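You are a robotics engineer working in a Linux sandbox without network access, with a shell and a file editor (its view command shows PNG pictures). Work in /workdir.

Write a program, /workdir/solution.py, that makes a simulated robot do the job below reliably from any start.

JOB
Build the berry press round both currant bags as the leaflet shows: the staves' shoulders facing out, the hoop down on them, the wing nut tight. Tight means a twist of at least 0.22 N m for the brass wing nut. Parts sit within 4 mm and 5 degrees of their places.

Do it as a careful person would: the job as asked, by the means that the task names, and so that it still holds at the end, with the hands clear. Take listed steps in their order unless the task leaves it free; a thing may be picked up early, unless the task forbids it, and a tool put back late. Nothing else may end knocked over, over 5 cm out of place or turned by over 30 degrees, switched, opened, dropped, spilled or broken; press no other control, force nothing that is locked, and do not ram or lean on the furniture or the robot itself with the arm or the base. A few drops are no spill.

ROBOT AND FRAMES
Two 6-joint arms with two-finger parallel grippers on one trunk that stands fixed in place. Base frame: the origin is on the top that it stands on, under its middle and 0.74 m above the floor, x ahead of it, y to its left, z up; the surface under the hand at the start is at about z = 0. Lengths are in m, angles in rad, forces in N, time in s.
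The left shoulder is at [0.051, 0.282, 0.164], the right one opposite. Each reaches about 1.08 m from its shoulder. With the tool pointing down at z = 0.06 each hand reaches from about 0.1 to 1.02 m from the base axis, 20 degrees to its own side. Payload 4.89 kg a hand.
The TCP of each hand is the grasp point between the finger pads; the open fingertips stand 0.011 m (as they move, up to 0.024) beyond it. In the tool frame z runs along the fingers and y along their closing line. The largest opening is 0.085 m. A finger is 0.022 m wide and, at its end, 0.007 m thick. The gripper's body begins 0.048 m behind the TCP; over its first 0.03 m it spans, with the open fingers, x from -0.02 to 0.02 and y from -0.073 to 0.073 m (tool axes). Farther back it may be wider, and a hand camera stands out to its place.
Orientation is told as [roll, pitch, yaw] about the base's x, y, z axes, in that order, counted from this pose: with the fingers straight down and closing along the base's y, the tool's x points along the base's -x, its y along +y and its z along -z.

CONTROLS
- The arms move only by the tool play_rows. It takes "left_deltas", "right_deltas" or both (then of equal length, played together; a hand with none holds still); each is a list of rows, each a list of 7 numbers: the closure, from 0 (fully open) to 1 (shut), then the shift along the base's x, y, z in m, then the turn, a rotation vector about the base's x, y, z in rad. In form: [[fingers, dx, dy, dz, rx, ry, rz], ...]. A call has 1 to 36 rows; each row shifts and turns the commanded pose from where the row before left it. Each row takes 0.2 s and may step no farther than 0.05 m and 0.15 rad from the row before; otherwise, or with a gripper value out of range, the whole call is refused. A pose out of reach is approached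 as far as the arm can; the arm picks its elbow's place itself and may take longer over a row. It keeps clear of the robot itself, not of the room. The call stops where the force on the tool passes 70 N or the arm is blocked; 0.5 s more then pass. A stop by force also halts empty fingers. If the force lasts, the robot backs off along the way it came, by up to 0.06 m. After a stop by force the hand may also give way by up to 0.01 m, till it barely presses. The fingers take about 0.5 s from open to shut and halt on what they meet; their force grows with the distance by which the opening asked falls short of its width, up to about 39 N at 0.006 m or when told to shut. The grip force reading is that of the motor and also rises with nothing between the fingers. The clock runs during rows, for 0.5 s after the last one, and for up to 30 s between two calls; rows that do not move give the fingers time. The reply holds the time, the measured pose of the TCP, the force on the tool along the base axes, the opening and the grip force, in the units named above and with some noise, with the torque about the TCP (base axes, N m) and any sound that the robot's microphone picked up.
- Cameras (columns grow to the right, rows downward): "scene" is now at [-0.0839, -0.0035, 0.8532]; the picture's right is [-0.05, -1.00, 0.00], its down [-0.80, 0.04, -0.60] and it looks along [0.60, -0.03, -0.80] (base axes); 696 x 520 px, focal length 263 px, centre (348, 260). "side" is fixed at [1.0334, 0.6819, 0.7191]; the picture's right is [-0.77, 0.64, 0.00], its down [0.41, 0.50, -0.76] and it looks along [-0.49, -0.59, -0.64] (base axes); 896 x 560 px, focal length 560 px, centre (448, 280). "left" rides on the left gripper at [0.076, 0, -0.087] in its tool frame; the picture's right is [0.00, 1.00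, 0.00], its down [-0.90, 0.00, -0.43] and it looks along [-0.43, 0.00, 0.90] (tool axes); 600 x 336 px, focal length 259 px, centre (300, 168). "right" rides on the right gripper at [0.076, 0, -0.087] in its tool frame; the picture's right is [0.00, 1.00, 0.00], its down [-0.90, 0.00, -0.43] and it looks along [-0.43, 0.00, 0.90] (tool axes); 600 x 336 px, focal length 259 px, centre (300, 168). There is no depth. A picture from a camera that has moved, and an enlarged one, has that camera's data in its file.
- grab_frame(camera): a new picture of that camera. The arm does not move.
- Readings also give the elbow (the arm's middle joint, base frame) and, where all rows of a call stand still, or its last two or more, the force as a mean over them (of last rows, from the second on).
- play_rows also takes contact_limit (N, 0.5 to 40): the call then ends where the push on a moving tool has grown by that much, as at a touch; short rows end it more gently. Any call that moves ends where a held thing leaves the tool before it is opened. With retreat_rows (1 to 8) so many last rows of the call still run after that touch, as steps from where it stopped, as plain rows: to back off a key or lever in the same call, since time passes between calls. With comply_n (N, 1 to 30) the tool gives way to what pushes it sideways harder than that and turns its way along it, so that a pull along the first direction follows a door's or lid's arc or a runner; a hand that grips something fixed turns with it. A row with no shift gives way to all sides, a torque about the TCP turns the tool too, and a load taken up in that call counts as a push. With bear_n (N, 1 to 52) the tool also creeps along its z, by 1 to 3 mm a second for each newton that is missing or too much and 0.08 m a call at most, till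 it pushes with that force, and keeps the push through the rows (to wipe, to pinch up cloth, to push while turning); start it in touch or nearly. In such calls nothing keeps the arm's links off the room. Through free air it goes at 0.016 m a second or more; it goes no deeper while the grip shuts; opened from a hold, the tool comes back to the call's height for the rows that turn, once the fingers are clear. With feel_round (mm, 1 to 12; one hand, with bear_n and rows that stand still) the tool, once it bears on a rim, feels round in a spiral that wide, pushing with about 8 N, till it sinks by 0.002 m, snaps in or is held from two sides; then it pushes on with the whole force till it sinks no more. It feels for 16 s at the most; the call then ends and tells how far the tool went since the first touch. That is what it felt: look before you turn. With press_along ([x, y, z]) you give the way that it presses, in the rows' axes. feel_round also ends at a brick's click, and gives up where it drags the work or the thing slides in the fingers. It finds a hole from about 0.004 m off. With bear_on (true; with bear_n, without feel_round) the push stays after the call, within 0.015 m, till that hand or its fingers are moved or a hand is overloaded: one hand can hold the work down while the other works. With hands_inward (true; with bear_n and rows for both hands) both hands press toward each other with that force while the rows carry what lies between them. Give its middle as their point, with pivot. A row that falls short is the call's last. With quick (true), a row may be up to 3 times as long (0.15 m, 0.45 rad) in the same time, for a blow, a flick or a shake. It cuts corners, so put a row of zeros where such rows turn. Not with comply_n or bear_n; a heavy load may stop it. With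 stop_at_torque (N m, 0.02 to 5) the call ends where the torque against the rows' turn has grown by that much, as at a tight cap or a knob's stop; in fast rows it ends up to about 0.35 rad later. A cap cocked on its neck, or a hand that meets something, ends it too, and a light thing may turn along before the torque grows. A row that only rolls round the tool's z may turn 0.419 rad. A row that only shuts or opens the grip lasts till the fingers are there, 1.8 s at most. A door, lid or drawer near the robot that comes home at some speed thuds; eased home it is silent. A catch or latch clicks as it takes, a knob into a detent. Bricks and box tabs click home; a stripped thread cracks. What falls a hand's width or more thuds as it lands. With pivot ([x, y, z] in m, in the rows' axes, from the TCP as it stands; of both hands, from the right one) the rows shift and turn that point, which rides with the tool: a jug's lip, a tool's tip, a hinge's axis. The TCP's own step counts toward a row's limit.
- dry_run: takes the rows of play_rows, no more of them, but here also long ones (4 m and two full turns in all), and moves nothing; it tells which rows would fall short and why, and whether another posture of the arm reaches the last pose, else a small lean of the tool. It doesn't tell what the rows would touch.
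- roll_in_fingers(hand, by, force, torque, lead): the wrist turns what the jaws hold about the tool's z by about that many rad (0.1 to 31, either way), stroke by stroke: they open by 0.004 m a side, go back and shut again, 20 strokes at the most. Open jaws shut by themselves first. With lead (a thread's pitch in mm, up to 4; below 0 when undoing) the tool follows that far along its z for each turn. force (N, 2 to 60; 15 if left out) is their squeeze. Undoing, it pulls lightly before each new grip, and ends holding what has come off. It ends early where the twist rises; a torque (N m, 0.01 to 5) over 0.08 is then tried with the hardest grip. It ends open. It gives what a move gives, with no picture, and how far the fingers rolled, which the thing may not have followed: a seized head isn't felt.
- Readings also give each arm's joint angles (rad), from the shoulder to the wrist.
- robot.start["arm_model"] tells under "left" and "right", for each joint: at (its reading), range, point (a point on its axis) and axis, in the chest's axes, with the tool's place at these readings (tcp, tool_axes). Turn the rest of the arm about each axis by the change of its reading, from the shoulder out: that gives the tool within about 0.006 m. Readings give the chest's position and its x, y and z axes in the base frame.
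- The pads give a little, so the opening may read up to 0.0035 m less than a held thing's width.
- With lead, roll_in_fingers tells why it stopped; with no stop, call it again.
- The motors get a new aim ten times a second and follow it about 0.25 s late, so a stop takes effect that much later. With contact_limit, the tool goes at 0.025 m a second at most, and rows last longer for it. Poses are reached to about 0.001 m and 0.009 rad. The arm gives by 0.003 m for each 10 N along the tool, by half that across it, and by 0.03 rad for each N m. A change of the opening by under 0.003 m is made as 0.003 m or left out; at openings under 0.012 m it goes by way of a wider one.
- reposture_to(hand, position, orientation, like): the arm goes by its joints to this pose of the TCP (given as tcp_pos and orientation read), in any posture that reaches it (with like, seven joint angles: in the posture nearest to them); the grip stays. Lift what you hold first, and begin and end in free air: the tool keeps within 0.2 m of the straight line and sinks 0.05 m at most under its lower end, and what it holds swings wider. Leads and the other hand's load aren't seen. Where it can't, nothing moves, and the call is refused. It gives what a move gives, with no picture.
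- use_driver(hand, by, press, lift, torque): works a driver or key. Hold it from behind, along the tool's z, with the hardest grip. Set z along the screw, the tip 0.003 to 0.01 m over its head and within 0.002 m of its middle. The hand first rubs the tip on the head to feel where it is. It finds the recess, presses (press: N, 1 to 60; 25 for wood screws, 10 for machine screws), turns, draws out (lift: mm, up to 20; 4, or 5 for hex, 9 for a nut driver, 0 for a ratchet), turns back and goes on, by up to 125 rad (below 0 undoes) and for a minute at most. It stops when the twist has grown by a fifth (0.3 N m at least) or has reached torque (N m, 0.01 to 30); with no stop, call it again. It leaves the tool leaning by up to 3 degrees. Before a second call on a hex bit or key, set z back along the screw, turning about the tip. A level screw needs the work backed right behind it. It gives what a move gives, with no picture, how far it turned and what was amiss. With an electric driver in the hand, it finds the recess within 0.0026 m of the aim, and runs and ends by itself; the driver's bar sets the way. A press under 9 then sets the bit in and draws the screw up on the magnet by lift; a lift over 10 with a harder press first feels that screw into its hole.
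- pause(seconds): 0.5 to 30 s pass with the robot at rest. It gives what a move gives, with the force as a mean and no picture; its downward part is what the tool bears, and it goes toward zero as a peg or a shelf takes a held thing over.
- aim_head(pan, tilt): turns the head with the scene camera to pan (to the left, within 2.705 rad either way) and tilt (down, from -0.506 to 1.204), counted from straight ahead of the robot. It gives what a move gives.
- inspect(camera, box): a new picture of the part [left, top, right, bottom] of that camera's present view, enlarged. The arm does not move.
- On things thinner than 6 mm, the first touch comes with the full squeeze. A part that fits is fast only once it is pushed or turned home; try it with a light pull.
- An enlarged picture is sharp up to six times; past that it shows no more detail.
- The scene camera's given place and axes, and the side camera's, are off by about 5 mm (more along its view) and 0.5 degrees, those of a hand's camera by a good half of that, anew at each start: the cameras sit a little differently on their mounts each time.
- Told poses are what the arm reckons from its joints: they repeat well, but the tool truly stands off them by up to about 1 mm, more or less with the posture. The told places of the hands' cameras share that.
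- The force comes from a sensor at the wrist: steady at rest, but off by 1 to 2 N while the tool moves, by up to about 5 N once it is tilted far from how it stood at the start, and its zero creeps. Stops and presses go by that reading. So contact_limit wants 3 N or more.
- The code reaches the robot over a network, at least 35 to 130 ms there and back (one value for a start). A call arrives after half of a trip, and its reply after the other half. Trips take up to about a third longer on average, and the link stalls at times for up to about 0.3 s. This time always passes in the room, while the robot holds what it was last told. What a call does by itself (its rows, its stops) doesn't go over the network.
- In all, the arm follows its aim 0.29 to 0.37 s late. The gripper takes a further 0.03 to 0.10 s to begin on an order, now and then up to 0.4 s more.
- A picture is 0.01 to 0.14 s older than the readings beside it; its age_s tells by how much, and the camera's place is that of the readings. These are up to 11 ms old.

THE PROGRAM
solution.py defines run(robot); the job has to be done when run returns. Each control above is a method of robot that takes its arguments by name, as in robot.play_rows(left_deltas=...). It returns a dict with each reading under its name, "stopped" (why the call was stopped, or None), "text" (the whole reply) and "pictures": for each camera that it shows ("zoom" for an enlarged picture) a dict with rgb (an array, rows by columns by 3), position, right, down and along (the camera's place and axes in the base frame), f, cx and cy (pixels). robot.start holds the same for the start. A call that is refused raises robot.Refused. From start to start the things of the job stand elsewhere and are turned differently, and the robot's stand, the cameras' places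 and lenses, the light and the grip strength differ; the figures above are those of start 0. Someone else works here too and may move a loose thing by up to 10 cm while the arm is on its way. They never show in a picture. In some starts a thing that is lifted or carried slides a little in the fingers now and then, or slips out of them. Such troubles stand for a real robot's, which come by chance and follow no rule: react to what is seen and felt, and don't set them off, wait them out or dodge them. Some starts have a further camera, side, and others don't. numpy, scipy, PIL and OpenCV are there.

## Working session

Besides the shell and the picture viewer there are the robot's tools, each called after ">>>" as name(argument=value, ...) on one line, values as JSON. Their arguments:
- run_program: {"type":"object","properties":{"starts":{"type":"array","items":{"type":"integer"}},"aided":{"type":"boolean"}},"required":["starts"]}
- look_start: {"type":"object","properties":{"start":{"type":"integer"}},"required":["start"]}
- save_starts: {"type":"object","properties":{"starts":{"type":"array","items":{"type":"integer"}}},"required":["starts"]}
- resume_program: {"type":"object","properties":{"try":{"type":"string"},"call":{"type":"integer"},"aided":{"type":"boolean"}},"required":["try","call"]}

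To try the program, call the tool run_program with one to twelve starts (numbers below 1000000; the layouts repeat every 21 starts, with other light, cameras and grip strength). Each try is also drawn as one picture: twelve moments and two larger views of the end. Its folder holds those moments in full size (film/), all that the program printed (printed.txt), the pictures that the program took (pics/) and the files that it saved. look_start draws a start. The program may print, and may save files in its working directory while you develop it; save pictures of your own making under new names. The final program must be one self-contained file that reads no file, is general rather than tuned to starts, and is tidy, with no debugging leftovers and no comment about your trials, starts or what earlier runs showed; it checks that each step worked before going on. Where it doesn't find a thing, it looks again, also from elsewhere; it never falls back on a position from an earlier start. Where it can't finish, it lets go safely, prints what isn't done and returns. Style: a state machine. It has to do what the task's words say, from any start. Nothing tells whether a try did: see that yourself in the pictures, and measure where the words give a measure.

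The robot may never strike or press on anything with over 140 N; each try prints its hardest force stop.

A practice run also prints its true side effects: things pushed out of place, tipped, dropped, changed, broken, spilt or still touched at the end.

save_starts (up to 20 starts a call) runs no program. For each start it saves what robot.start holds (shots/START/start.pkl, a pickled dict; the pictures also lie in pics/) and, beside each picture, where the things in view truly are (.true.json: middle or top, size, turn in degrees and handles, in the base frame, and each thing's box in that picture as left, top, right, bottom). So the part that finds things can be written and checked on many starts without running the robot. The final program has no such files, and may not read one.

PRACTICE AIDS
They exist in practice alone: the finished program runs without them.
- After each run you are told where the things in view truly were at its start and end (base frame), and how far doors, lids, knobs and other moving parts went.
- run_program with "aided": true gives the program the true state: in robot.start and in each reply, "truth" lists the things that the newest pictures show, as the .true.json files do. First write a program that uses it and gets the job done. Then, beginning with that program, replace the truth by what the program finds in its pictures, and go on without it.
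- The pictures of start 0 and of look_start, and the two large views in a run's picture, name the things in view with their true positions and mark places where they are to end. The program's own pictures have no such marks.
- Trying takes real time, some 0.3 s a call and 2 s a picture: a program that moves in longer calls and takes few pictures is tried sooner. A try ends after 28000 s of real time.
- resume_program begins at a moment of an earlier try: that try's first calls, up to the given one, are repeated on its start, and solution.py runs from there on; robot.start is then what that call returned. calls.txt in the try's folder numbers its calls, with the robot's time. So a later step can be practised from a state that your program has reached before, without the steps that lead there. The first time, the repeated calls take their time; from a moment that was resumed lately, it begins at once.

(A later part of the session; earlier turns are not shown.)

```bash
cd /workdir && cat src/70_job.py
```

```text
# ---------------------------------------------------------------- the job

class Way:
    """How a part comes down to its place (mm).

    It passes the spindle's tip `aside` of its aim, goes slowly over the last `entry`, and is safe to
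    let go once it is within `caught` of its seat.
    """

    def __init__(self, entry, caught, aim=(0, 0, 0), aside=0):
        self.entry, self.caught, self.aim, self.aside = entry * MM, caught * MM, pose(np.array(aim) * MM), aside * MM


WAYS = {"bag": Way(18, 7, (0, 1.2, 0), 4), "stave": Way(20, 11), "hoop": Way(26, 12), "board": Way(30, 7, (0, 0.5, 0), 4),
        "block": Way(6, 6), "plate": Way(48, 8), "nut": Way(22, 8, (0, 0, 11))}
ONTO_TABLE = Way(6, 100)
FEELERS = layer(circle(2 * MM, 6), 0)

RESTING = np.array([5 * MM, 5 * MM, 0.3 * MM, 0.5 * DEG, 0.5 * DEG, 5 * DEG])
MEASURED = np.array([5 * MM, 5 * MM, MM, 0.5 * DEG, 0.5 * DEG, 5 * DEG])
FIRM = np.array([MM, 1.5 * MM, MM, 2 * DEG, 0.7 * DEG, 3 * DEG])
SLID = np.array([2 * MM, MM, 2 * MM, 2 * DEG, 5 * DEG, 2 * DEG])

STROKE = 2.9
HUB_FLATS = np.array([-36, 0, 36, 144, 180, 216]) * DEG
SNUG, TIGHT = 0.25, 0.37
MOST_TRANSFERS, MOST_STROKES, MOST_SETBACKS = 80, 40, 10


class Job(Workplace):
    """The state machine. Each state does one thing and returns the next state."""

    def __init__(self, robot):
        super().__init__(robot)
        self.transfer = self.way_back = self.leaflet_home = self.trouble = None
        self.transfers = self.strokes = self.setbacks = self.refuges = 0
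        self.leaflet_aside, self.idle_twist, self.tight = 0.0, 0.0, False

    def run(self, state):
        while state:
            try:
                state = state()
            except Exception as trouble:
                note("!!", type(trouble).__name__, trouble, level=0)  # dev
                if not isinstance(trouble, (Setback, Stuck)): note(traceback.format_exc(), level=0)  # dev
                self.setbacks += 1
                if self.trouble is None and (isinstance(trouble, Stuck) or self.setbacks > MOST_SETBACKS):
                    self.trouble, self.setbacks = trouble, MOST_SETBACKS
                state = self.recover if self.setbacks <= MOST_SETBACKS + 5 else self.report

    # ------------------------------------------------------------ getting ready

    def begin(self):
        for arm in (self.left, self.right):
            if arm.pose[2, 3] < 0.4:
                arm.move(shifted(arm.pose, UP * (0.4 - arm.pose[2, 3])))
        return self.make_room

    def make_room(self):
        """Slides the leaflet between the shoulders, where the upper arms pass it on both sides, or off a part beside it."""
        self.find_leaflet()
        frame, working = self.leaflet.frame, self.arm
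        if self.leaflet_home is None:
            self.leaflet_home = frame[:3, 3]
        corners = carry(frame, [[-0.115, y, 0.215] for y in (-0.21, 0.21)])
        sideways = (self.leaflet_aside - corners[:, 1].mean()) / frame[1, 1] * frame[:3, 1]
        self.slide_leaflet(frame[:3, 3] + sideways + X_AXIS * max(0.14 - corners[:, 0].min() - sideways[0], 0))
        self.arm = working
        return self.survey

    def survey(self):
        """Looks over the table, first on the side where the work was, and again from elsewhere if parts are missing."""
        for _ in range(2):
            self.rounds += bool(self.mats)
            for arm in (self.arm, self.arm.other):
                self.arm, views = arm, self.survey_views(arm)
                self.find_base(views)
                if arm.mount is UNKNOWN_MOUNT:
                    self.calibrate_camera(arm, views)
                self.audit(views)
                self.take_stock(arm, views)
                if not any(self.missing(name) for name in KINDS):
                    return self.choose
        return self.choose

    # ------------------------------------------------------------ planning a step

    def choose(self):
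        """Takes the next step of the leaflet and picks a part, an arm and a grasp for it."""
        checkpoint(self)  # dev
        name = next((name for name in KINDS if self.open_slots(name)), None)
        if self.tight or self.trouble:
            return self.tidy
        if name is None:
            return self.return_to_nut
        self.transfers += 1
        if self.transfers > MOST_TRANSFERS:
            raise Stuck(f"the {name} does not go to its place")
        parts = sorted((part for part in self.loose if part.kind.name == name),
                       key=lambda part: (tilt_of(part.frame) > 40 * DEG, np.linalg.norm(part.middle - self.base.middle)))
        if not parts:
            raise Setback(f"no {name} is in sight")
        strays = [part for part in self.loose if np.linalg.norm((part.middle - self.base.frame[:3, 3])[:2]) < 0.11]
        blockers = sorted((part for part in nearby(self.loose, parts[0].middle, 0.1) if part not in parts),
                          key=lambda part: np.linalg.norm(part.middle - parts[0].middle))
        fit_in, shift = self.plan_fitting, self.plan_shifting
        urgent = [([part for part in strays if part in parts], fit_in), (strays, shift)]
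        for stage in (urgent, [(parts, fit_in), (parts, shift), (blockers, shift)]):
            for give, (candidates, plan), rank in itertools.product((0.0, BOLD), stage, (0, 1)):
                if self.pick_best(candidates, plan, rank, give):
                    note("==", self.part.kind.name, self.transfer.slot, self.arm.name, self.part.middle, "merit", self.transfer.merit, self.transfer.pick_slack / MM, self.transfer.place_slack / MM, "give", give, "t", self.arm.reply["clock"])  # dev
                    return self.approach
        middle = parts[0].middle
        if not self.leaflet_aside and LEAFLET.distance(carry(inverse(self.leaflet.frame), middle)) < 0.1:
            self.arm = self.left if middle[1] > 0 else self.right
            self.leaflet_aside = -0.09 * self.arm.side
            return self.make_room
        raise Setback(f"no {name} can be reached")

    def pick_best(self, parts, plan, rank, give):
        """Plans for each part with its nearer (rank 0) or its farther arm, and keeps the best plan."""
        options = []
        for part in parts:
            nearer = self.left if part.middle[1] + 0.1 * self.arm.side > self.base.frame[1, 3] else self.right
            arm = nearer.other if rank else nearer
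            transfer = plan(arm, part, give)
            if transfer:
                options.append((transfer.merit / (1 + len(part.failed_grasps)), arm, part, transfer))
                if options[-1][0] > 0.6:
                    break
        if options:
            _, self.arm, self.part, self.transfer = max(options, key=first)
        return bool(options)

    def plan_fitting(self, arm, part, give):
        """A transfer into the press, the far places first. A tight way in serves where there is no free one."""
        kind, grasps, things = part.kind, FITTING[part.kind.name], self.things(but=part)
        aims = {slot: self.base.frame @ PLACES[kind.name][slot] @ WAYS[kind.name].aim for slot in self.open_slots(kind.name)}
        slots = sorted(aims, key=lambda slot: arm.side * carry(aims[slot], kind.shape.middle)[1])
        picks = pick_rating(arm, part, grasps, Ground(things, give))
        for ground, some in itertools.product((Ground(things), Ground(things, BOLD)), (slots[:2], slots[2:])):
            goals = [(slot, aims[slot] @ pose(axes=twin)) for slot in some for twin in kind.twins]
            transfer = best_transfer(arm, part, grasps, goals, ground, picks)
            if transfer:
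                return transfer
        return None

    def plan_shifting(self, arm, part, give):
        """A transfer to a free spot. A part that was set down there before has to end more upright."""
        grasps, things = SHIFTING[part.kind.name], self.things(but=part)
        picks = pick_rating(arm, part, grasps, Ground(things, give))
        return set_down(arm, part, grasps, picks, things, np.round(part.frame[2, 2]) + (0.5 if part.parked else -0.5))

    # ------------------------------------------------------------ looking closely

    def confirm(self, views, reach):
        """Measures the part in close views. The newest one has to show it there by itself."""
        part = self.part
        score, frame = follow_part(views, part, self.parts(), reach, RESTING if len(views) < 2 else MEASURED)
        newest = edge_score(views[-1:], part.shape, frame, neighbours(part, self.parts()))
        note("  seen", score, "newest", newest, (carry(frame, part.shape.middle) - part.middle) / MM, apart(frame, part.frame)[1] / DEG, "tilt", tilt_of(frame) / DEG, "z", carry(frame, part.shape.corners)[:, 2].min() / MM)  # dev
        if score < 0.4 or newest < 0.33:
            show("lost", views[-1], [part], self.parts())  # dev
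            self.forget(part)
            raise Setback(f"the {part.kind.name} is not where it was")
        part.frame = frame

    def look_at_part(self):
        return self.arm.close_view(self.part.shape, self.part.frame)

    def look_at_base(self):
        view = self.arm.close_view(BASE, self.base.frame)
        if not self.refit_base([view]):
            show("nobase", view, [self.base], self.parts())  # dev
            raise Setback("the press's base is not where it was")
        show("base", view, [self.base, *self.built.values(), self.part])  # dev

    def look_in_hand(self):
        """Measures how the part sits in the fingers. Tells whether it could be made out."""
        tool, shape = self.arm.pose, self.part.shape
        expected = tool @ self.held
        views = [self.arm.close_view(shape, expected)]

        def fitted(guess, give, doubt):
            frame = fit(views, shape, guess, reaches=(3, 2, 1.5, 1, 0.7), give=give, axes=tool[:3, :3])
            shift, angle = apart(frame @ inverse(self.held) @ PADS, tool @ PADS)
            return edge_score(views, shape, frame) - doubt * (1 + shift / (20 * MM) + angle / (30 * DEG)), frame

        swung = [tool @ PADS @ pose(axes=rot_y(swing * DEG) @ rot_x(lean * DEG)) @ inverse(PADS) @ self.held
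                 for swing in range(-30, 31, 3) for lean in range(-4, 5, 2)]
        shifts = square_grid(16.5 * MM, 1.5 * MM, tool[:3, [0, 2]])
        slid = sorted((slide(views, shape, frame, shifts, 0.8 * MM) for frame in swung), key=first, reverse=True)
        options = [fitted(expected, FIRM, 0), *(fitted(frame, SLID, 0.05) for _, frame in slid[:6])]
        score, self.part.frame = max(options, key=first)
        change = inverse(PADS) @ inverse(tool) @ self.part.frame @ inverse(self.held) @ PADS  # dev
        note("  in hand", options[0][0], max(o[0] for o in options[1:]), change[:3, 3] / MM, turn_vector(change[:3, :3]) / DEG, self.arm.width / MM)  # dev
        show("held", views[0], [self.part])  # dev
        self.held = inverse(tool) @ self.part.frame
        return score > 0.28

    def accept(self):
        """Counts the part as built in if it sits in an open place. A part placed just once has to sit closer."""
        part = self.part
        share = 0.75 if part.placings < 2 else 1
        for slot in self.open_slots(part.kind.name):
            distance, angle = self.misfit(part, slot)
            if distance < 10 * MM: note("  misfit", distance / MM, angle / DEG)  # dev
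            if distance < share * 4 * MM and angle < share * 5 * DEG and part.kind.name != "nut":
                self.forget(part)
                self.built[part.kind.name, slot], self.setbacks = part, 0
                return True
        return False

    # ------------------------------------------------------------ moving a part

    def approach(self):
        """Comes over the part and looks at it from two places."""
        arm, part, transfer = self.arm, self.part, self.transfer
        self.clear_away(arm)
        planned, tool = part.frame, part.frame @ transfer.grasp.frame
        arm.set_width(transfer.grasp.width + transfer.pick_slack)
        ready = shifted(tool, APPROACH * way_out(tool))
        asides = [shifted(ready, way * 0.05 * tool[:3, 1]) for way in (1, -1)]
        if not any(self.try_to_go(arm, self.raised(arm, aside, 0.07)) for aside in asides):
            self.go(arm, self.raised(arm, ready, 0.07))
        views = [self.look_at_part()]
        self.confirm(views, 8 * MM)
        if apart(part.frame, planned)[0] > 3 * MM or apart(part.frame, planned)[1] > 10 * DEG:
            return self.choose
        self.go(arm, self.raised(arm, ready))
        if arm.move(ready, 0.1, contact_limit=8):
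            raise Setback("the hand met something on its way down")
        views.append(self.look_at_part())
        self.confirm(views, 3 * MM)
        show("approach", views[-1], [part], self.parts())  # dev
        if self.accept() or apart(part.frame, planned)[0] > 3 * MM or apart(part.frame, planned)[1] > 3 * DEG:
            return self.choose
        return self.grip

    def grip(self):
        arm, part, grasp = self.arm, self.part, self.transfer.grasp
        tool = part.frame @ grasp.frame
        arm.move(shifted(tool, APPROACH * way_out(tool)), 0.05)
        if arm.creep(tool, 4 * MM, 6) and apart(arm.pose, tool)[0] > 3 * MM:
            raise Setback(f"the fingers met something at the {part.kind.name}")
        arm.set_width(0)
        note("  gripped", (arm.width - grasp.width) / MM, arm.squeeze, arm.force)  # dev
        if abs(arm.width - grasp.width + MM) > 3.5 * MM:
            raise Setback(f"the fingers did not close on the {part.kind.name}")
        held = inverse(arm.pose) @ part.frame
        held[1, 3] = inverse(grasp.frame)[1, 3]
        if arm.creep(shifted(arm.pose, 0.02 * UP), 4 * MM, 20):
            raise Setback(f"the {part.kind.name} did not come up")
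        self.held, self.refuges = held, 0
        self.way_back = Transfer(grasp, 0, part.frame, self.transfer.pick_slack, 0)
        return self.bring

    def bring(self):
        """Carries the part over its goal and measures both there."""
        arm, part, transfer = self.arm, self.part, self.transfer
        if part.kind.name == "nut" and transfer.slot is not None:
            transfer.goal = transfer.goal @ pose(axes=rot_z(STROKE - roll_of(arm.side, transfer.goal @ inverse(self.held))))
        tool = transfer.goal @ inverse(self.held)
        self.go(arm, self.raised(arm, tool))
        made_out = self.look_in_hand()
        if transfer.slot is None:
            return self.lower
        shift, angle = apart(transfer.goal @ inverse(self.held), tool)
        if made_out and (shift > 2.5 * MM or angle > 2 * DEG):
            grasp = Grasp(inverse(self.held), transfer.grasp.width)
            (made_out,), (transfer.place_slack,) = rated(arm, transfer.goal, [grasp], self.ground(BOLD), SLACKS[1:])
        if not made_out:
            raise Setback(f"the {part.kind.name} has slid in the fingers")
        within = inverse(self.base.frame) @ transfer.goal
        self.look_at_base()
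        transfer.goal = self.base.frame @ within
        return self.lower

    def sink(self, seat):
        """Goes straight down, touch by touch, while the part still sinks. Gives the tool's height over `seat`."""
        arm = self.arm
        for limit in (6, 8, 10):
            before = arm.pose[2, 3]
            stopped = arm.creep(shifted(arm.pose, UP * (seat - 4 * MM - before)), 1.2 * MM, limit)
            self.check_grip()
            if not stopped or arm.pose[2, 3] - seat < 2 * MM or before - arm.pose[2, 3] < 0.5 * MM:
                break
        return arm.pose[2, 3] - seat

    def holding(self):
        return self.held is not None and self.arm.width > self.transfer.grasp.width / 2

    def check_grip(self):
        if not self.holding():
            raise Setback(f"the {self.part.kind.name} slipped out of the fingers")

    def lower(self):
        """Lowers the part by touch. Where it lands on a rim, it tries a ring of spots round its aim."""
        arm, part, transfer = self.arm, self.part, self.transfer
        way = ONTO_TABLE if transfer.slot is None else WAYS[part.kind.name]
        tool = transfer.goal @ inverse(self.held)
        arm.move(shifted(self.raised(arm, tool, way.entry), way.aside * transfer.goal[:3, 1]), 0.05)
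        arm.creep(shifted(tool, way.entry * UP), 5 * MM, 8)
        gap = self.sink(tool[2, 3])
        note("  lowered", (arm.pose - tool)[:3, 3] / MM, arm.force, arm.torque, bool(arm.reply["stopped"]))  # dev
        for feeler in FEELERS if transfer.tries else ():
            if gap > way.caught:
                arm.move(shifted(arm.pose, 3 * MM * UP), 0.05)
                arm.move(shifted(tool, feeler + (gap + 3 * MM) * UP), 0.05)
                gap = self.sink(tool[2, 3])
                note("  felt", (arm.pose - tool)[:3, 3] / MM, arm.force, arm.torque)  # dev
        if gap <= way.caught:
            return self.start_thread if way is WAYS["nut"] else self.release
        transfer.tries += 1
        if transfer.tries > 1:
            raise Setback(f"the {part.kind.name} does not go down")
        self.rise()
        return self.bring

    def rise(self):
        """Goes straight up till the hand and its load are clear."""
        arm = self.arm
        if arm.creep(self.raised(arm, arm.pose, 0.01), 5 * MM, 15):
            raise Setback("the hand caught on its way up")

    def release(self):
        arm, part, transfer = self.arm, self.part, self.transfer
        part.frame = pose([*(arm.pose @ self.held)[:2, 3], transfer.goal[2, 3]], transfer.goal[:3, :3])
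        part.placings += transfer.slot is not None
        part.parked = transfer.slot is None and transfer is not self.way_back
        self.held = None
        arm.set_width(transfer.grasp.width + transfer.place_slack)
        if arm.creep(shifted(arm.pose, APPROACH * way_out(arm.pose)), 5 * MM, 8):
            raise Setback("the hand caught on its way up")
        return self.check

    def check(self):
        """Looks from two places whether the part stays where it was put."""
        arm = self.arm
        views = [self.look_at_part()]
        asides = [shifted(arm.pose, way * 0.04 * arm.pose[:3, 1]) for way in (1, -1, 0)]
        arm.move(self.raised(arm, arm.pose))
        any(self.try_to_go(arm, self.raised(arm, aside, 0.03)) for aside in asides)
        if self.transfer.slot is not None:
            self.look_at_base()
        views.append(self.look_at_part())
        self.confirm(views, 5 * MM)
        show("put", views[-1], [self.part], self.parts())  # dev
        self.accept()
        if self.leaflet_aside:
            self.leaflet_aside = 0.0
            return self.make_room
        return self.choose

    # ------------------------------------------------------------ the wing nut

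    def start_thread(self):
        """Turns the nut on the thread's first turn, then pulls lightly to feel that the thread has it."""
        checkpoint(self, "nut")  # dev
        arm = self.arm
        arm.roll_to(-STROKE, 0.25, bear_n=4)
        self.check_grip()
        if arm.creep(shifted(arm.pose, 5 * MM * UP), 0.5 * MM, 7):
            self.check_grip()
            self.forget(self.part)
            self.built["nut", 0] = self.part
            return self.wind_back
        self.transfer.tries += 1
        if self.transfer.tries > 3:
            raise Setback("the nut does not take the thread")
        self.rise()
        return self.bring

    def on_hub(self):
        """The tool's pose on two flats of the nut's hub, clear of its wings, that leaves the longest stroke."""
        arm, square = self.arm, self.part.frame @ FITTING["nut"][0].frame
        rolls = wrap(roll_of(arm.side, square) + HUB_FLATS)
        return rolled(arm.side, square[:3, 3], -UP, rolls[rolls < STROKE].max())

    def leave_nut(self):
        arm = self.arm
        self.part.frame, self.held = arm.pose @ self.held, None
        arm.set_width(0.046)
        arm.move(shifted(arm.pose, 0.04 * UP))

    def wind_back(self):
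        """Lets go of the nut and passes back over its wings."""
        self.leave_nut()
        self.arm.roll_to(roll_of(self.arm.side, self.on_hub()), 0.4)
        return self.take_nut

    def return_to_nut(self):
        self.part = self.built["nut", 0]
        self.clear_away(self.arm)
        self.go(self.arm, shifted(self.on_hub(), 0.04 * UP))
        self.arm.set_width(0.046)
        return self.take_nut

    def take_nut(self):
        arm, nut = self.arm, self.part
        views = [self.look_at_part()]
        nut.frame = max((slide(views, NUT, nut.frame @ pose(axes=rot_z(angle * DEG)), square_grid(3 * MM, MM), 0.8 * MM)
                         for angle in range(-90, 90, 3)), key=first)[1]
        self.confirm(views, 2 * MM)
        show("nut", views[0], [nut], self.parts())  # dev
        tool = self.on_hub()
        arm.move(shifted(tool, 0.04 * UP), 0.05)
        self.idle_twist = arm.torque[2]
        if arm.creep(tool, 5 * MM, 8):
            raise Setback("the fingers met the nut")
        arm.set_width(0)
        if abs(arm.width - FITTING["nut"][0].width) > 3.5 * MM:
            raise Setback("the fingers did not close on the nut's hub")
        self.held = inverse(arm.pose) @ nut.frame
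        return self.turn_nut

    def over_seat(self):
        return (self.arm.pose @ self.held)[2, 3] - PLACES["nut"][0][2, 3]

    def turn_nut(self):
        """One stroke, slower near the seat, till the nut is snug."""
        arm = self.arm
        self.strokes += 1
        if self.strokes > MOST_STROKES:
            raise Stuck("the nut does not come tight")
        for _ in range(3):
            stopped = arm.roll_to(-STROKE, 0.165 if self.over_seat() < 3.5 * MM else 0.35, bear_n=3, stop_at_torque=SNUG)
            note("  stroke", self.strokes, (arm.pose @ self.held)[:3, 3] / MM, arm.roll, arm.force, arm.torque, arm.width / MM, bool(stopped))  # dev
            if stopped and self.over_seat() < 4 * MM:
                checkpoint(self, "tight")  # dev
                return self.tighten
            if arm.roll < 0.1 - STROKE:
                break
        return self.wind_back

    def tighten(self):
        """Turns the nut in short steps till it resists twice in a row with well over the torque asked for.

        It does not linger, since a held twist can work the parts under the nut out of their places.
        """
        arm, twists = self.arm, [0.0]
        for _ in range(12):
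            if arm.roll < 0.03 - STROKE:
                break
            arm.roll_to(max(arm.roll - 0.1, -STROKE), 0.11)
            twists = [twists[-1], arm.torque[2] - self.idle_twist]
            note("  twist", arm.roll, twists[-1], self.over_seat() / MM, arm.width / MM, arm.reply["clock"])  # dev
            if min(twists) > SNUG and np.mean(twists) > TIGHT:
                return self.inspect
            if max(twists) < 0.06:
                return self.turn_nut
        return self.wind_back

    def inspect(self):
        """Lets go of the tight nut and looks whether the plate and the blocks have kept their places."""
        arm = self.arm
        self.leave_nut()
        self.tight = True
        above = self.base.frame[:3, 3] + 0.14 * UP
        views = [arm.close_view(HOOP, self.built["hoop", 0].frame) for x, y, swing in ROUND_BASE[1:3]
                 if self.try_to_go(arm, looking(above + [x, arm.side * y, 0.25], above, arm.side * swing))]
        self.refit_base(views)
        for (name, slot), part in self.built.items():
            if name in ("hoop", "board", "block", "plate"):
                score, part.frame = follow_part(views, part, self.parts(), 2.5 * MM, RESTING)
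                distance, angle = self.misfit(part, slot)
                note("  final", name, slot, score, distance / MM, angle / DEG, level=0)  # dev
                if score > FOUND and (distance > 4 * MM or angle > 5 * DEG):
                    self.trouble = Stuck(f"the {name} has left its place under the nut")
        show("final", views[-1], list(self.built.values()))  # dev
        return self.tidy

    # ------------------------------------------------------------ after a setback, and at the end

    def recover(self):
        """Puts down what the hand holds, or frees the empty hand, so that the job can look round again."""
        arm = self.arm
        if self.part is not None:
            self.part.failed_grasps.append(self.transfer.grasp)
        if self.holding() and self.part in self.loose:
            self.refuges += 1
            return self.put_aside if self.refuges < 4 else self.let_go
        if self.held is not None:
            self.forget(self.part)
            self.held = None
        if arm.squeeze > 10:
            arm.set_width(arm.width + 8 * MM)
        if arm.pose[2, 3] < 0.3:
            arm.creep(self.raised(arm, arm.pose, 0.04), 5 * MM, 15)
        return self.tidy if self.trouble or self.tight else self.make_room

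    def put_aside(self):
        """Takes the part in the hand to a free spot on the table, or else back to where it was."""
        arm, part = self.arm, self.part
        self.rise()
        part.frame = arm.pose @ self.held
        grasp = Grasp(inverse(self.held), self.transfer.grasp.width)
        spot = self.refuges != 2 and set_down(arm, part, [grasp], (np.ones(1), SLACKS[:1]), self.things(but=part))
        self.transfer = spot or self.way_back
        return self.bring

    def let_go(self):
        """Sets the part down on whatever is under it."""
        arm = self.arm
        arm.creep(shifted(arm.pose, UP * (0.02 - arm.pose[2, 3])), 4 * MM, 5)
        self.forget(self.part)
        self.held = None
        return self.recover

    def tidy(self):
        """Takes the hands away and slides the leaflet back to where it stood."""
        self.stand_by()
        self.find_leaflet()
        self.slide_leaflet(self.leaflet_home)
        return self.report

    def report(self):
        undone = [f"fitting the {name}" for name in KINDS if self.open_slots(name)] + ["tightening the nut"] * (not self.tight)
        if undone or self.trouble:
            print(f"Not done: {', '.join(undone) or 'the last check'} ({self.trouble}).")
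        else:
            print("The press is built and its nut is tight.")


def run(robot):
    job, state = start(robot)  # dev
    job.run(state)  # dev
    job = Job(robot)  # final
    job.run(job.begin)  # final
```

```bash
cd /workdir && cat src/60_plan.py src/45_room.py
```

```text
# ---------------------------------------------------------------- grasps (mm, in each part's frame)

STEEPEST = 62 * DEG
APPROACH = 30 * MM


class Grasp:
    """The tool's pose on a part, the width between the pads, and how well it holds (1 at best)."""

    def __init__(self, frame, width, worth=1.0):
        self.frame, self.width, self.worth = frame, width, worth


def pinches(tip, closing, approach, width, worth):
    """The two grasps, one for each side that the camera can be on, with the fingertips round `tip`."""
    tcp = np.array(tip) * MM - fingertip(width * MM) * approach
    return [Grasp(pose(tcp, np.column_stack([np.cross(way, approach), way, approach])), width * MM, worth)
            for way in (closing, -closing)]


def from_above(spots, floor, closing, width, leans):
    """Grasps round each (x, y, worth) that reach down to `floor` and lean about the closing line."""
    grasps = []
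    for (x, y, worth), lean in itertools.product(spots, leans):
        approach = turn(closing * lean * DEG) @ -UP
        tip = np.array([x, y, floor + 11 * abs(np.sin(lean * DEG))]) + 5 * approach * [1, 1, 0]
        grasps += pinches(tip, closing, approach, width, worth - abs(lean) / 150)
    return grasps


def all_round(middles, closing, width, bites):
    """Grasps from every side, with the fingertips by each bite beyond a middle."""
    start = np.roll(closing, 1)
    return [grasp for middle, bite, angle in itertools.product(middles, bites, range(0, 360, 15))
            for approach in [turn(closing * angle * DEG) @ start]
            for grasp in pinches(middle + bite * approach, closing, approach, width, 1 - (max(bites) - bite) / 40)]


def in_sight(grasps):
    """Prefers the grasps whose camera looks at a tall part from the side."""
    return [Grasp(grasp.frame, grasp.width, grasp.worth * (1 if grasp.frame[2, 0] < 0 else 0.6)) for grasp in grasps]


def facing_in(grasps):
    """The grasps whose camera is on the side of the part's middle, where the fingers don't hide it."""
    return [grasp for grasp in grasps if grasp.frame[:2, 0] @ grasp.frame[:2, 3] < 0]


def both_signs(values):
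    return sorted({sign * value for value in values for sign in (1, -1)})


LEANS = both_signs((0, 10, 15, 20, 25, 30, 35))
FITTING = {
    "bag": [grasp for floor in (42, 52) for grasp in from_above(
        [(x, 28.3, 1.7 - abs(x) / 50 - floor / 150) for x in both_signs((20, 22, 25))], floor, Y_AXIS, 42, LEANS)],
    "stave": in_sight(from_above([(-3, y, 1 - abs(y) / 30) for y in (-4, 0, 4)], 76, X_AXIS, 12, LEANS)),
    "hoop": facing_in(from_above([(88, 0, 1), (-88, 0, 1)], 1, Y_AXIS, 14, LEANS)),
    "board": from_above([(x, 28, 1 - abs(x) / 100) for x in both_signs((0, 6, 12, 18, 24))], 14, Y_AXIS, 14, LEANS),
    "block": from_above([(x, 0, 1.2 - abs(x) / 100) for x in both_signs((20, 23, 27, 31))], 5, Y_AXIS, 24, LEANS),
    "plate": [grasp for yaw in range(0, 180, 36) for grasp in from_above([(0, 0, 1)], 7.5, rot_z(yaw * DEG)[1], 31, [0])],
    "nut": from_above([(0, 0, 1)], 4, Y_AXIS, 31, [0])}
SHIFTING = {
    "bag": all_round([(x, 29, 35) for x in (-15, 0, 15)], Y_AXIS, 43.6, (-18, -8)) + all_round([(0, 28, 35)], UP, 70, (0, 8)),
    "stave": (all_round([(0, 0, 38), (0, 0, 50), (0, 0, 62), (-3, 0, 76)], Y_AXIS, 30, (-3, 0, 4, 8))
              + all_round([(0, 0, 38), (0, 0, 50), (0, 0, 60)], X_AXIS, 18, (0, 5, 10))),
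    "hoop": FITTING["hoop"] + [grasp for yaw in range(30, 360, 20) for spot in [rot_z(yaw * DEG)[0]]
                               for grasp in from_above([(*73.8 * spot[:2], 0.8)], 2, spot, 4, [0])],
    "board": (all_round([(x, 28, 20) for x in (-25, 0, 25)], Y_AXIS, 14, (0, 5)) + all_round([(0, 28, 14)], UP, 28, (0, 6))
              + all_round([(0, 31.9, 6)], Y_AXIS, 47.8, (0, 4))),
    "block": [grasp for closing in (Y_AXIS, UP) for grasp in all_round([(x, 0, 12) for x in (-25, 0, 25)], closing, 24, (0, 6))],
    "plate": (all_round([(0, 0, 12)], Y_AXIS, 32, (0, 4)) + all_round([(x, 0, 3) for x in (-28, 0, 28)], Y_AXIS, 35.6, (-2, 1))
              + all_round([(-32, 0, 3), (32, 0, 3)], UP, 6, (0, 4))),
    "nut": all_round([(0, 0, 11)], Y_AXIS, 32, (2, 7)) + all_round([(-33, 0, 20), (33, 0, 20)], Y_AXIS, 6.4, (0, 6))}


# ---------------------------------------------------------------- choosing a grasp

SLACKS = np.array([16, 10, 6, 3]) * MM


def way_out(tool):
    """The most upward direction in which the open fingers slide off what is between them."""
    return unit(UP - tool[2, 1] * tool[:3, 1])


def tools_at(frame, grasps):
    return frame @ np.array([grasp.frame for grasp in grasps])


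def hand_room(ground, tools, grasps, slacks):
    """For each tool pose, how freely the hand opens and leaves (0: not at all, 1: easily), and the opening's best slack."""
    merit, slack = np.zeros(len(grasps)), np.zeros(len(grasps))
    widths = np.array([grasp.width for grasp in grasps])
    backed = np.array([shifted(tool, APPROACH * way_out(tool)) for tool in tools])
    for width in np.unique(widths):
        index = np.flatnonzero(widths == width)
        closed = ground.clearance(spread(tools[index], hand_points(width)))
        index, closed = index[closed > 0], closed[closed > 0]
        for extra in slacks:
            opening = min(width + extra, WIDEST)
            room = np.min([closed, *(ground.clearance(spread(frames[index], hand_points(opening))) for frames in (tools, backed))], 0)
            value = np.minimum(room, opening / 2 - width / 2) + 0.1 * room
            better = (room > 0) & (value > merit[index])
            merit[index[better]], slack[index[better]] = value[better], extra
    return np.sqrt(np.minimum(merit / (6 * MM), 1.3)), slack


def rated(arm, frame, grasps, ground, slacks=SLACKS):
    """How well each grasp suits a part at a pose (0: not at all), and by how much more to open for it."""
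    merit, slack = np.zeros(len(grasps)), np.zeros(len(grasps))
    tools = tools_at(frame, grasps)
    index = np.flatnonzero((-tools[:, 2, 2] > np.cos(STEEPEST)) & (np.abs(tools[:, 2, 1]) < 0.65))
    for lift in (0, 0.05, 0.11):
        if len(index):
            lifted = np.array([shifted(tool, lift * UP) for tool in tools[index]])
            index = index[arm_room(arm, lifted, ground, arm.other.parking) > 0]
    if len(index):
        merit[index], slack[index] = hand_room(ground, tools[index], [grasps[k] for k in index], slacks)
    return merit, slack


def pick_rating(arm, part, grasps, ground):
    """Rates grasps where a part is now. Those near one that has failed on it count less."""
    merit, slack = rated(arm, part.frame, grasps, ground)
    for k in np.flatnonzero(merit):
        alike = sum(np.dot(apart(grasps[k].frame, failed.frame), (1 / 0.02, 1 / 0.6)) < 1 for failed in part.failed_grasps)
        merit[k] *= grasps[k].worth * 0.5 ** alike
    return merit, slack


def slides_off(shape, frame, grasp, slack):
    """Whether the open hand comes onto the part without touching it."""
    tool = frame @ grasp.frame
    points = hand_points(grasp.width + max(slack, 6 * MM))
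    points = carry(inverse(frame), np.vstack([carry(shifted(tool, share * APPROACH * way_out(tool)), points) for share in (0, 0.4, 1)]))
    near = points[np.linalg.norm(points - shape.middle, axis=1) < shape.radius + 2 * MM]
    return not len(near) or shape.distance(near).min() > 1.2 * MM


class Transfer:
    """A grasp that takes a part from where it is to a goal. `slot` is its place in the press, or None for a spot on the table."""

    def __init__(self, grasp, pick_slack, goal, place_slack, merit, slot=None):
        self.grasp, self.pick_slack, self.goal, self.place_slack = grasp, pick_slack, goal, place_slack
        self.merit, self.slot, self.tries = merit, slot, 0


def best_transfer(arm, part, grasps, goals, ground, picks):
    """The best transfer of a part to one of the goals, given as (slot, pose), or None."""
    pick, pick_slack = picks
    index = np.flatnonzero(pick)
    options = []
    for slot, goal in goals if len(index) else ():
        place, place_slack = rated(arm, goal, [grasps[k] for k in index], ground, SLACKS[1:])
        options += [Transfer(grasps[k], pick_slack[k], goal, slack, pick[k] * merit * (0.3 if ground.give else 1), slot)
                    for k, merit, slack in zip(index, place, place_slack) if merit > 0]
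    for option in sorted(options, key=lambda option: -option.merit):
        if (slides_off(part.shape, part.frame, option.grasp, option.pick_slack)
                and slides_off(part.shape, option.goal, option.grasp, option.place_slack)):
            return option
    return None


def standing(shape, axes):
    """The pose of a shape that rests on the origin."""
    return pose(-axes @ shape.middle * [1, 1, 0] - UP * (shape.corners @ axes[2]).min(), axes)


def free_poses(arm, ground, shape, rest, count=6):
    """For the level spots on the arm's side of the press with the most room round them, the poses that fit there."""
    middle = next(thing.frame[1, 3] for thing in ground.things if thing.shape is BASE)
    spots = np.array([(x, middle + arm.side * y, 0) for x in np.arange(0.36, 0.62, 0.015) for y in np.arange(0.12, 0.52, 0.015)])
    spots[:, 2] = ground.heights(spots)
    frames, fits = [standing(shape, rot_z(yaw * DEG) @ rest) for yaw in range(0, 360, 30)], []
    for frame in frames:
        under = spots[:, None] + thinned(carry(frame, shape.skin) * [1, 1, 0], 4 * MM)
        rise = ground.heights(under, MARGINS[-1]).max(1) - MARGINS[-1] - ground.heights(under).min(1)
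        fits.append((rise < MM) & (spots[:, 2] < 10 * MM))
    crowd = sum(np.maximum(ground.heights(spots[:, None] + layer(circle(reach, 48), 0), MARGINS[-1]) - 0.03, 0).mean(1) / reach
                for reach in (0.04, 0.07, 0.1, 0.14))
    cost = crowd + 0.3 * np.linalg.norm(spots[:, :2] - [0.52, middle + 0.3 * arm.side], axis=1) - 0.2 * np.mean(fits, axis=0)
    chosen = []
    for k in np.argsort(cost):
        if len(chosen) < count and any(fit[k] for fit in fits) and all(np.linalg.norm(spots[k] - spots[j]) > 0.05 for j in chosen):
            chosen.append(k)
    return [[shifted(frame, spots[k]) for frame, fit in zip(frames, fits) if fit[k]] for k in chosen]


def suit(grasps, rest):
    """Which grasps can set a part down on a rest."""
    tools = tools_at(pose(axes=rest), grasps)
    return (-tools[:, 2, 2] > np.cos(STEEPEST)) & (np.abs(tools[:, 2, 1]) < 0.2)


def onward_grasps(kind, rest):
    """The grasps that take a part on from a rest: into the press if it is upright, else to a more upright rest."""
    if rest[2, 2] > 0.9:
        return FITTING[kind.name]
    grasps = SHIFTING[kind.name]
    useful = np.any([suit(grasps, other) for other in kind.rests if other[2, 2] > rest[2, 2] + 0.5], axis=0)
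    return list(itertools.compress(grasps, useful & suit(grasps, rest)))


def set_down(arm, part, grasps, picks, things, lowest=-2):
    """A transfer to a free spot that leaves the part as upright as it can, and easy to take on from there, or None.

    Only rests that are more upright than `lowest` count (1: upright, 0: on a side, -1: upside down).
    """
    ground = Ground(things)
    for rest in sorted(part.kind.rests, key=lambda rest: -rest[2, 2]):
        merit, onward = picks[0] * suit(grasps, rest) * (rest[2, 2] > lowest), onward_grasps(part.kind, rest)
        merit[np.argsort(-merit)[40:]] = 0
        for goals in free_poses(arm, ground, part.shape, rest) if merit.any() and onward else ():
            promises = [rated(arm, goal, onward, ground)[0].max() for goal in goals]
            goals = [(None, goal) for goal, promise in zip(goals, promises) if promise > 0.7 * max(promises)]
            transfer = best_transfer(arm, part, grasps, goals, ground, (merit, picks[1]))
            if transfer:
                return transfer
    return None


# ---------------------------------------------------------------- what stands in the hand's way

CORNER, CELLS = np.array([0.0, -0.85]), np.array([850, 1700])
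MARGINS = np.array([1, 2, 3.5, 6, 10]) * MM
TRAVEL_MARGIN, TRAVEL_FLOOR, BOLD = 20 * MM, 120 * MM, 2 * MM


class Thing:
    """A shape at a known pose. `soft` tells how much more than others it may be brushed."""

    def __init__(self, shape, frame, soft=1):
        self.shape, self.frame, self.soft = shape, frame, soft
        self._drawn_at, self._patches = None, {}

    @property
    def middle(self):
        return carry(self.frame, self.shape.middle)

    def patches(self, margin):
        """The heights of its bodies, grown by the margin, each with its window in the height map."""
        if self._drawn_at is not self.frame:
            self._drawn_at, self._patches = self.frame, {}
        if margin not in self._patches:
            self._patches[margin] = [self._patch(solid, margin) for solid in self.shape.solids]
        return self._patches[margin]

    def _patch(self, solid, margin):
        corners = carry(self.frame, solid.corners)
        low, high = (np.clip((end[:2] - CORNER) / MM, 0, CELLS).astype(int)
                     for end in (corners.min(0) - margin, corners.max(0) + margin + MM))
        x, y = (CORNER[k] + MM * (np.arange(low[k], high[k], dtype=np.float32) + 0.5) for k in (0, 1))
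        top = np.full((len(x), len(y)), corners[:, 2].max() + margin, np.float32)
        bottom = np.full_like(top, -1)
        for nx, ny, nz, offset in solid.planes @ inverse(self.frame):
            height = (margin - offset - nx * x[:, None] - ny * y) / (nz if abs(nz) > 1e-6 else 1e-6)
            np.minimum(top, height, out=top) if nz > -1e-6 else np.maximum(bottom, height, out=bottom)
        return np.s_[low[0]:high[0], low[1]:high[1]], np.where(top >= bottom, top, 0)


class Ground:
    """The table and some things on it, as height maps. What is clear of them stays so on the way up.

    `give` takes that much off the things, for moves that go by touch where no way is quite clear.
    """

    def __init__(self, things, give=0.0):
        self.things, self.give, self._maps, self._tree = list(things), give, {}, None

    def heights(self, points, margin=0.0):
        if margin not in self._maps:
            heights = self._maps[margin] = np.full(CELLS, margin, np.float32)
            for thing in self.things:
                for window, patch in thing.patches(margin - self.give * thing.soft):
                    np.maximum(heights[window], patch, out=heights[window])
        cells = np.clip((points[..., :2] - CORNER) / MM, 0, CELLS - 1).astype(int)
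        return self._maps[margin][cells[..., 0], cells[..., 1]]

    def depth(self, points, margin):
        """How far each set of points would have to rise to keep the margin."""
        return (self.heights(points, margin) - points[..., 2]).max(-1)

    def clearance(self, points):
        """The widest of the standard margins that each set of points keeps, or 0."""
        kept, open_sets = np.zeros(len(points)), np.arange(len(points))
        for margin in MARGINS:
            open_sets = open_sets[self.depth(points[open_sets], margin) <= 0]
            kept[open_sets] = margin
        return kept

    def distance(self, points):
        if self._tree is None:
            self._tree = cKDTree(np.vstack([carry(thing.frame, thing.shape.skin) for thing in self.things]))
        return np.minimum(self._tree.query(points, distance_upper_bound=0.12)[0] + 3 * self.give, points[..., 2])


def spread(frames, points):
    """The points as each of the frames carries them."""
    return points @ frames[:, :3, :3].transpose(0, 2, 1) + frames[:, None, :3, 3]


def hand_points(width):
    return np.vstack([fingers(round(min(width, WIDEST) / MM)).skin, PALM.skin])


def arm_room(arm, frames, ground, other_tool):
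    """For each tool pose, the room left between the links and the things, the hand and the other arm; -1 out of reach."""
    reaches, balls = posture(arm.side, frames)
    things = ground.distance(balls[:, LINKS]) - BALLS[LINKS]
    own = np.linalg.norm(spread(frames, PALM.corners)[:, :, None] - balls[:, None, UPPER_ARM], axis=3) - BALLS[UPPER_ARM]
    other = np.linalg.norm(balls[:, :, None] - posture(-arm.side, other_tool[None])[1][0], axis=3) - BALLS[:, None] - BALLS
    room = np.min([things.min(1), own.min((1, 2)) - 0.02, other.min((1, 2)) - 0.02], axis=0)
    return np.where(reaches, room, -1)


def route(arm, ground, start, end, points):
    """Row by row from start to end: straight if that is clear, else up, across and down. None if no way is."""
    def at_least(frame, level):
        return shifted(frame, UP * max(level - frame[2, 3], 0))

    def lowest_level(stops):
        frames = np.array([frame for a, b in zip(stops, stops[1:]) for frame in glide(arm.side, a, b, 0.08, 0.4)])
        depth = ground.depth(spread(frames, points[::3]), TRAVEL_MARGIN)
        if np.linalg.norm((end - start)[:2, 3]) > 0.08:
            depth = np.maximum(depth, TRAVEL_FLOOR - spread(frames, points[::3])[..., 2].min(1))
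        return (frames[:, 2, 3] + depth)[depth > 0].max(initial=0)

    def clear(frames):
        room = arm_room(arm, np.array([start, *frames]), ground, arm.other.pose)
        tight = np.minimum(np.maximum.accumulate(room), 0) - 4 * MM
        return room[-1] > -2 * MM and (room > tight).all() and (room[6:] > -1).all()

    middle = (start[:3, 3] + end[:3, 3]) / 2
    detours = [[]] + [[rolled(arm.side, np.array([x, y, middle[2]]), -UP, roll_of(arm.side, end))]
                      for y in (middle[1], start[1, 3], end[1, 3]) for x in (0.45, 0.55)]
    for extra, detour in itertools.product((0, 0.08, 0.16), detours):
        level = lowest_level([start, *detour, end])
        if extra:
            level = max(level, min(start[2, 3], end[2, 3])) + extra
        stops = [start, *(at_least(frame, level) for frame in (start, *detour, end)), end]
        legs = [glide(arm.side, a, b) for a, b in zip(stops, stops[1:]) if sum(apart(a, b)) > 1e-5]
        frames = [frame for leg in legs for frame in leg] + [end, end]
        if clear(frames):
            return frames
    return None
```

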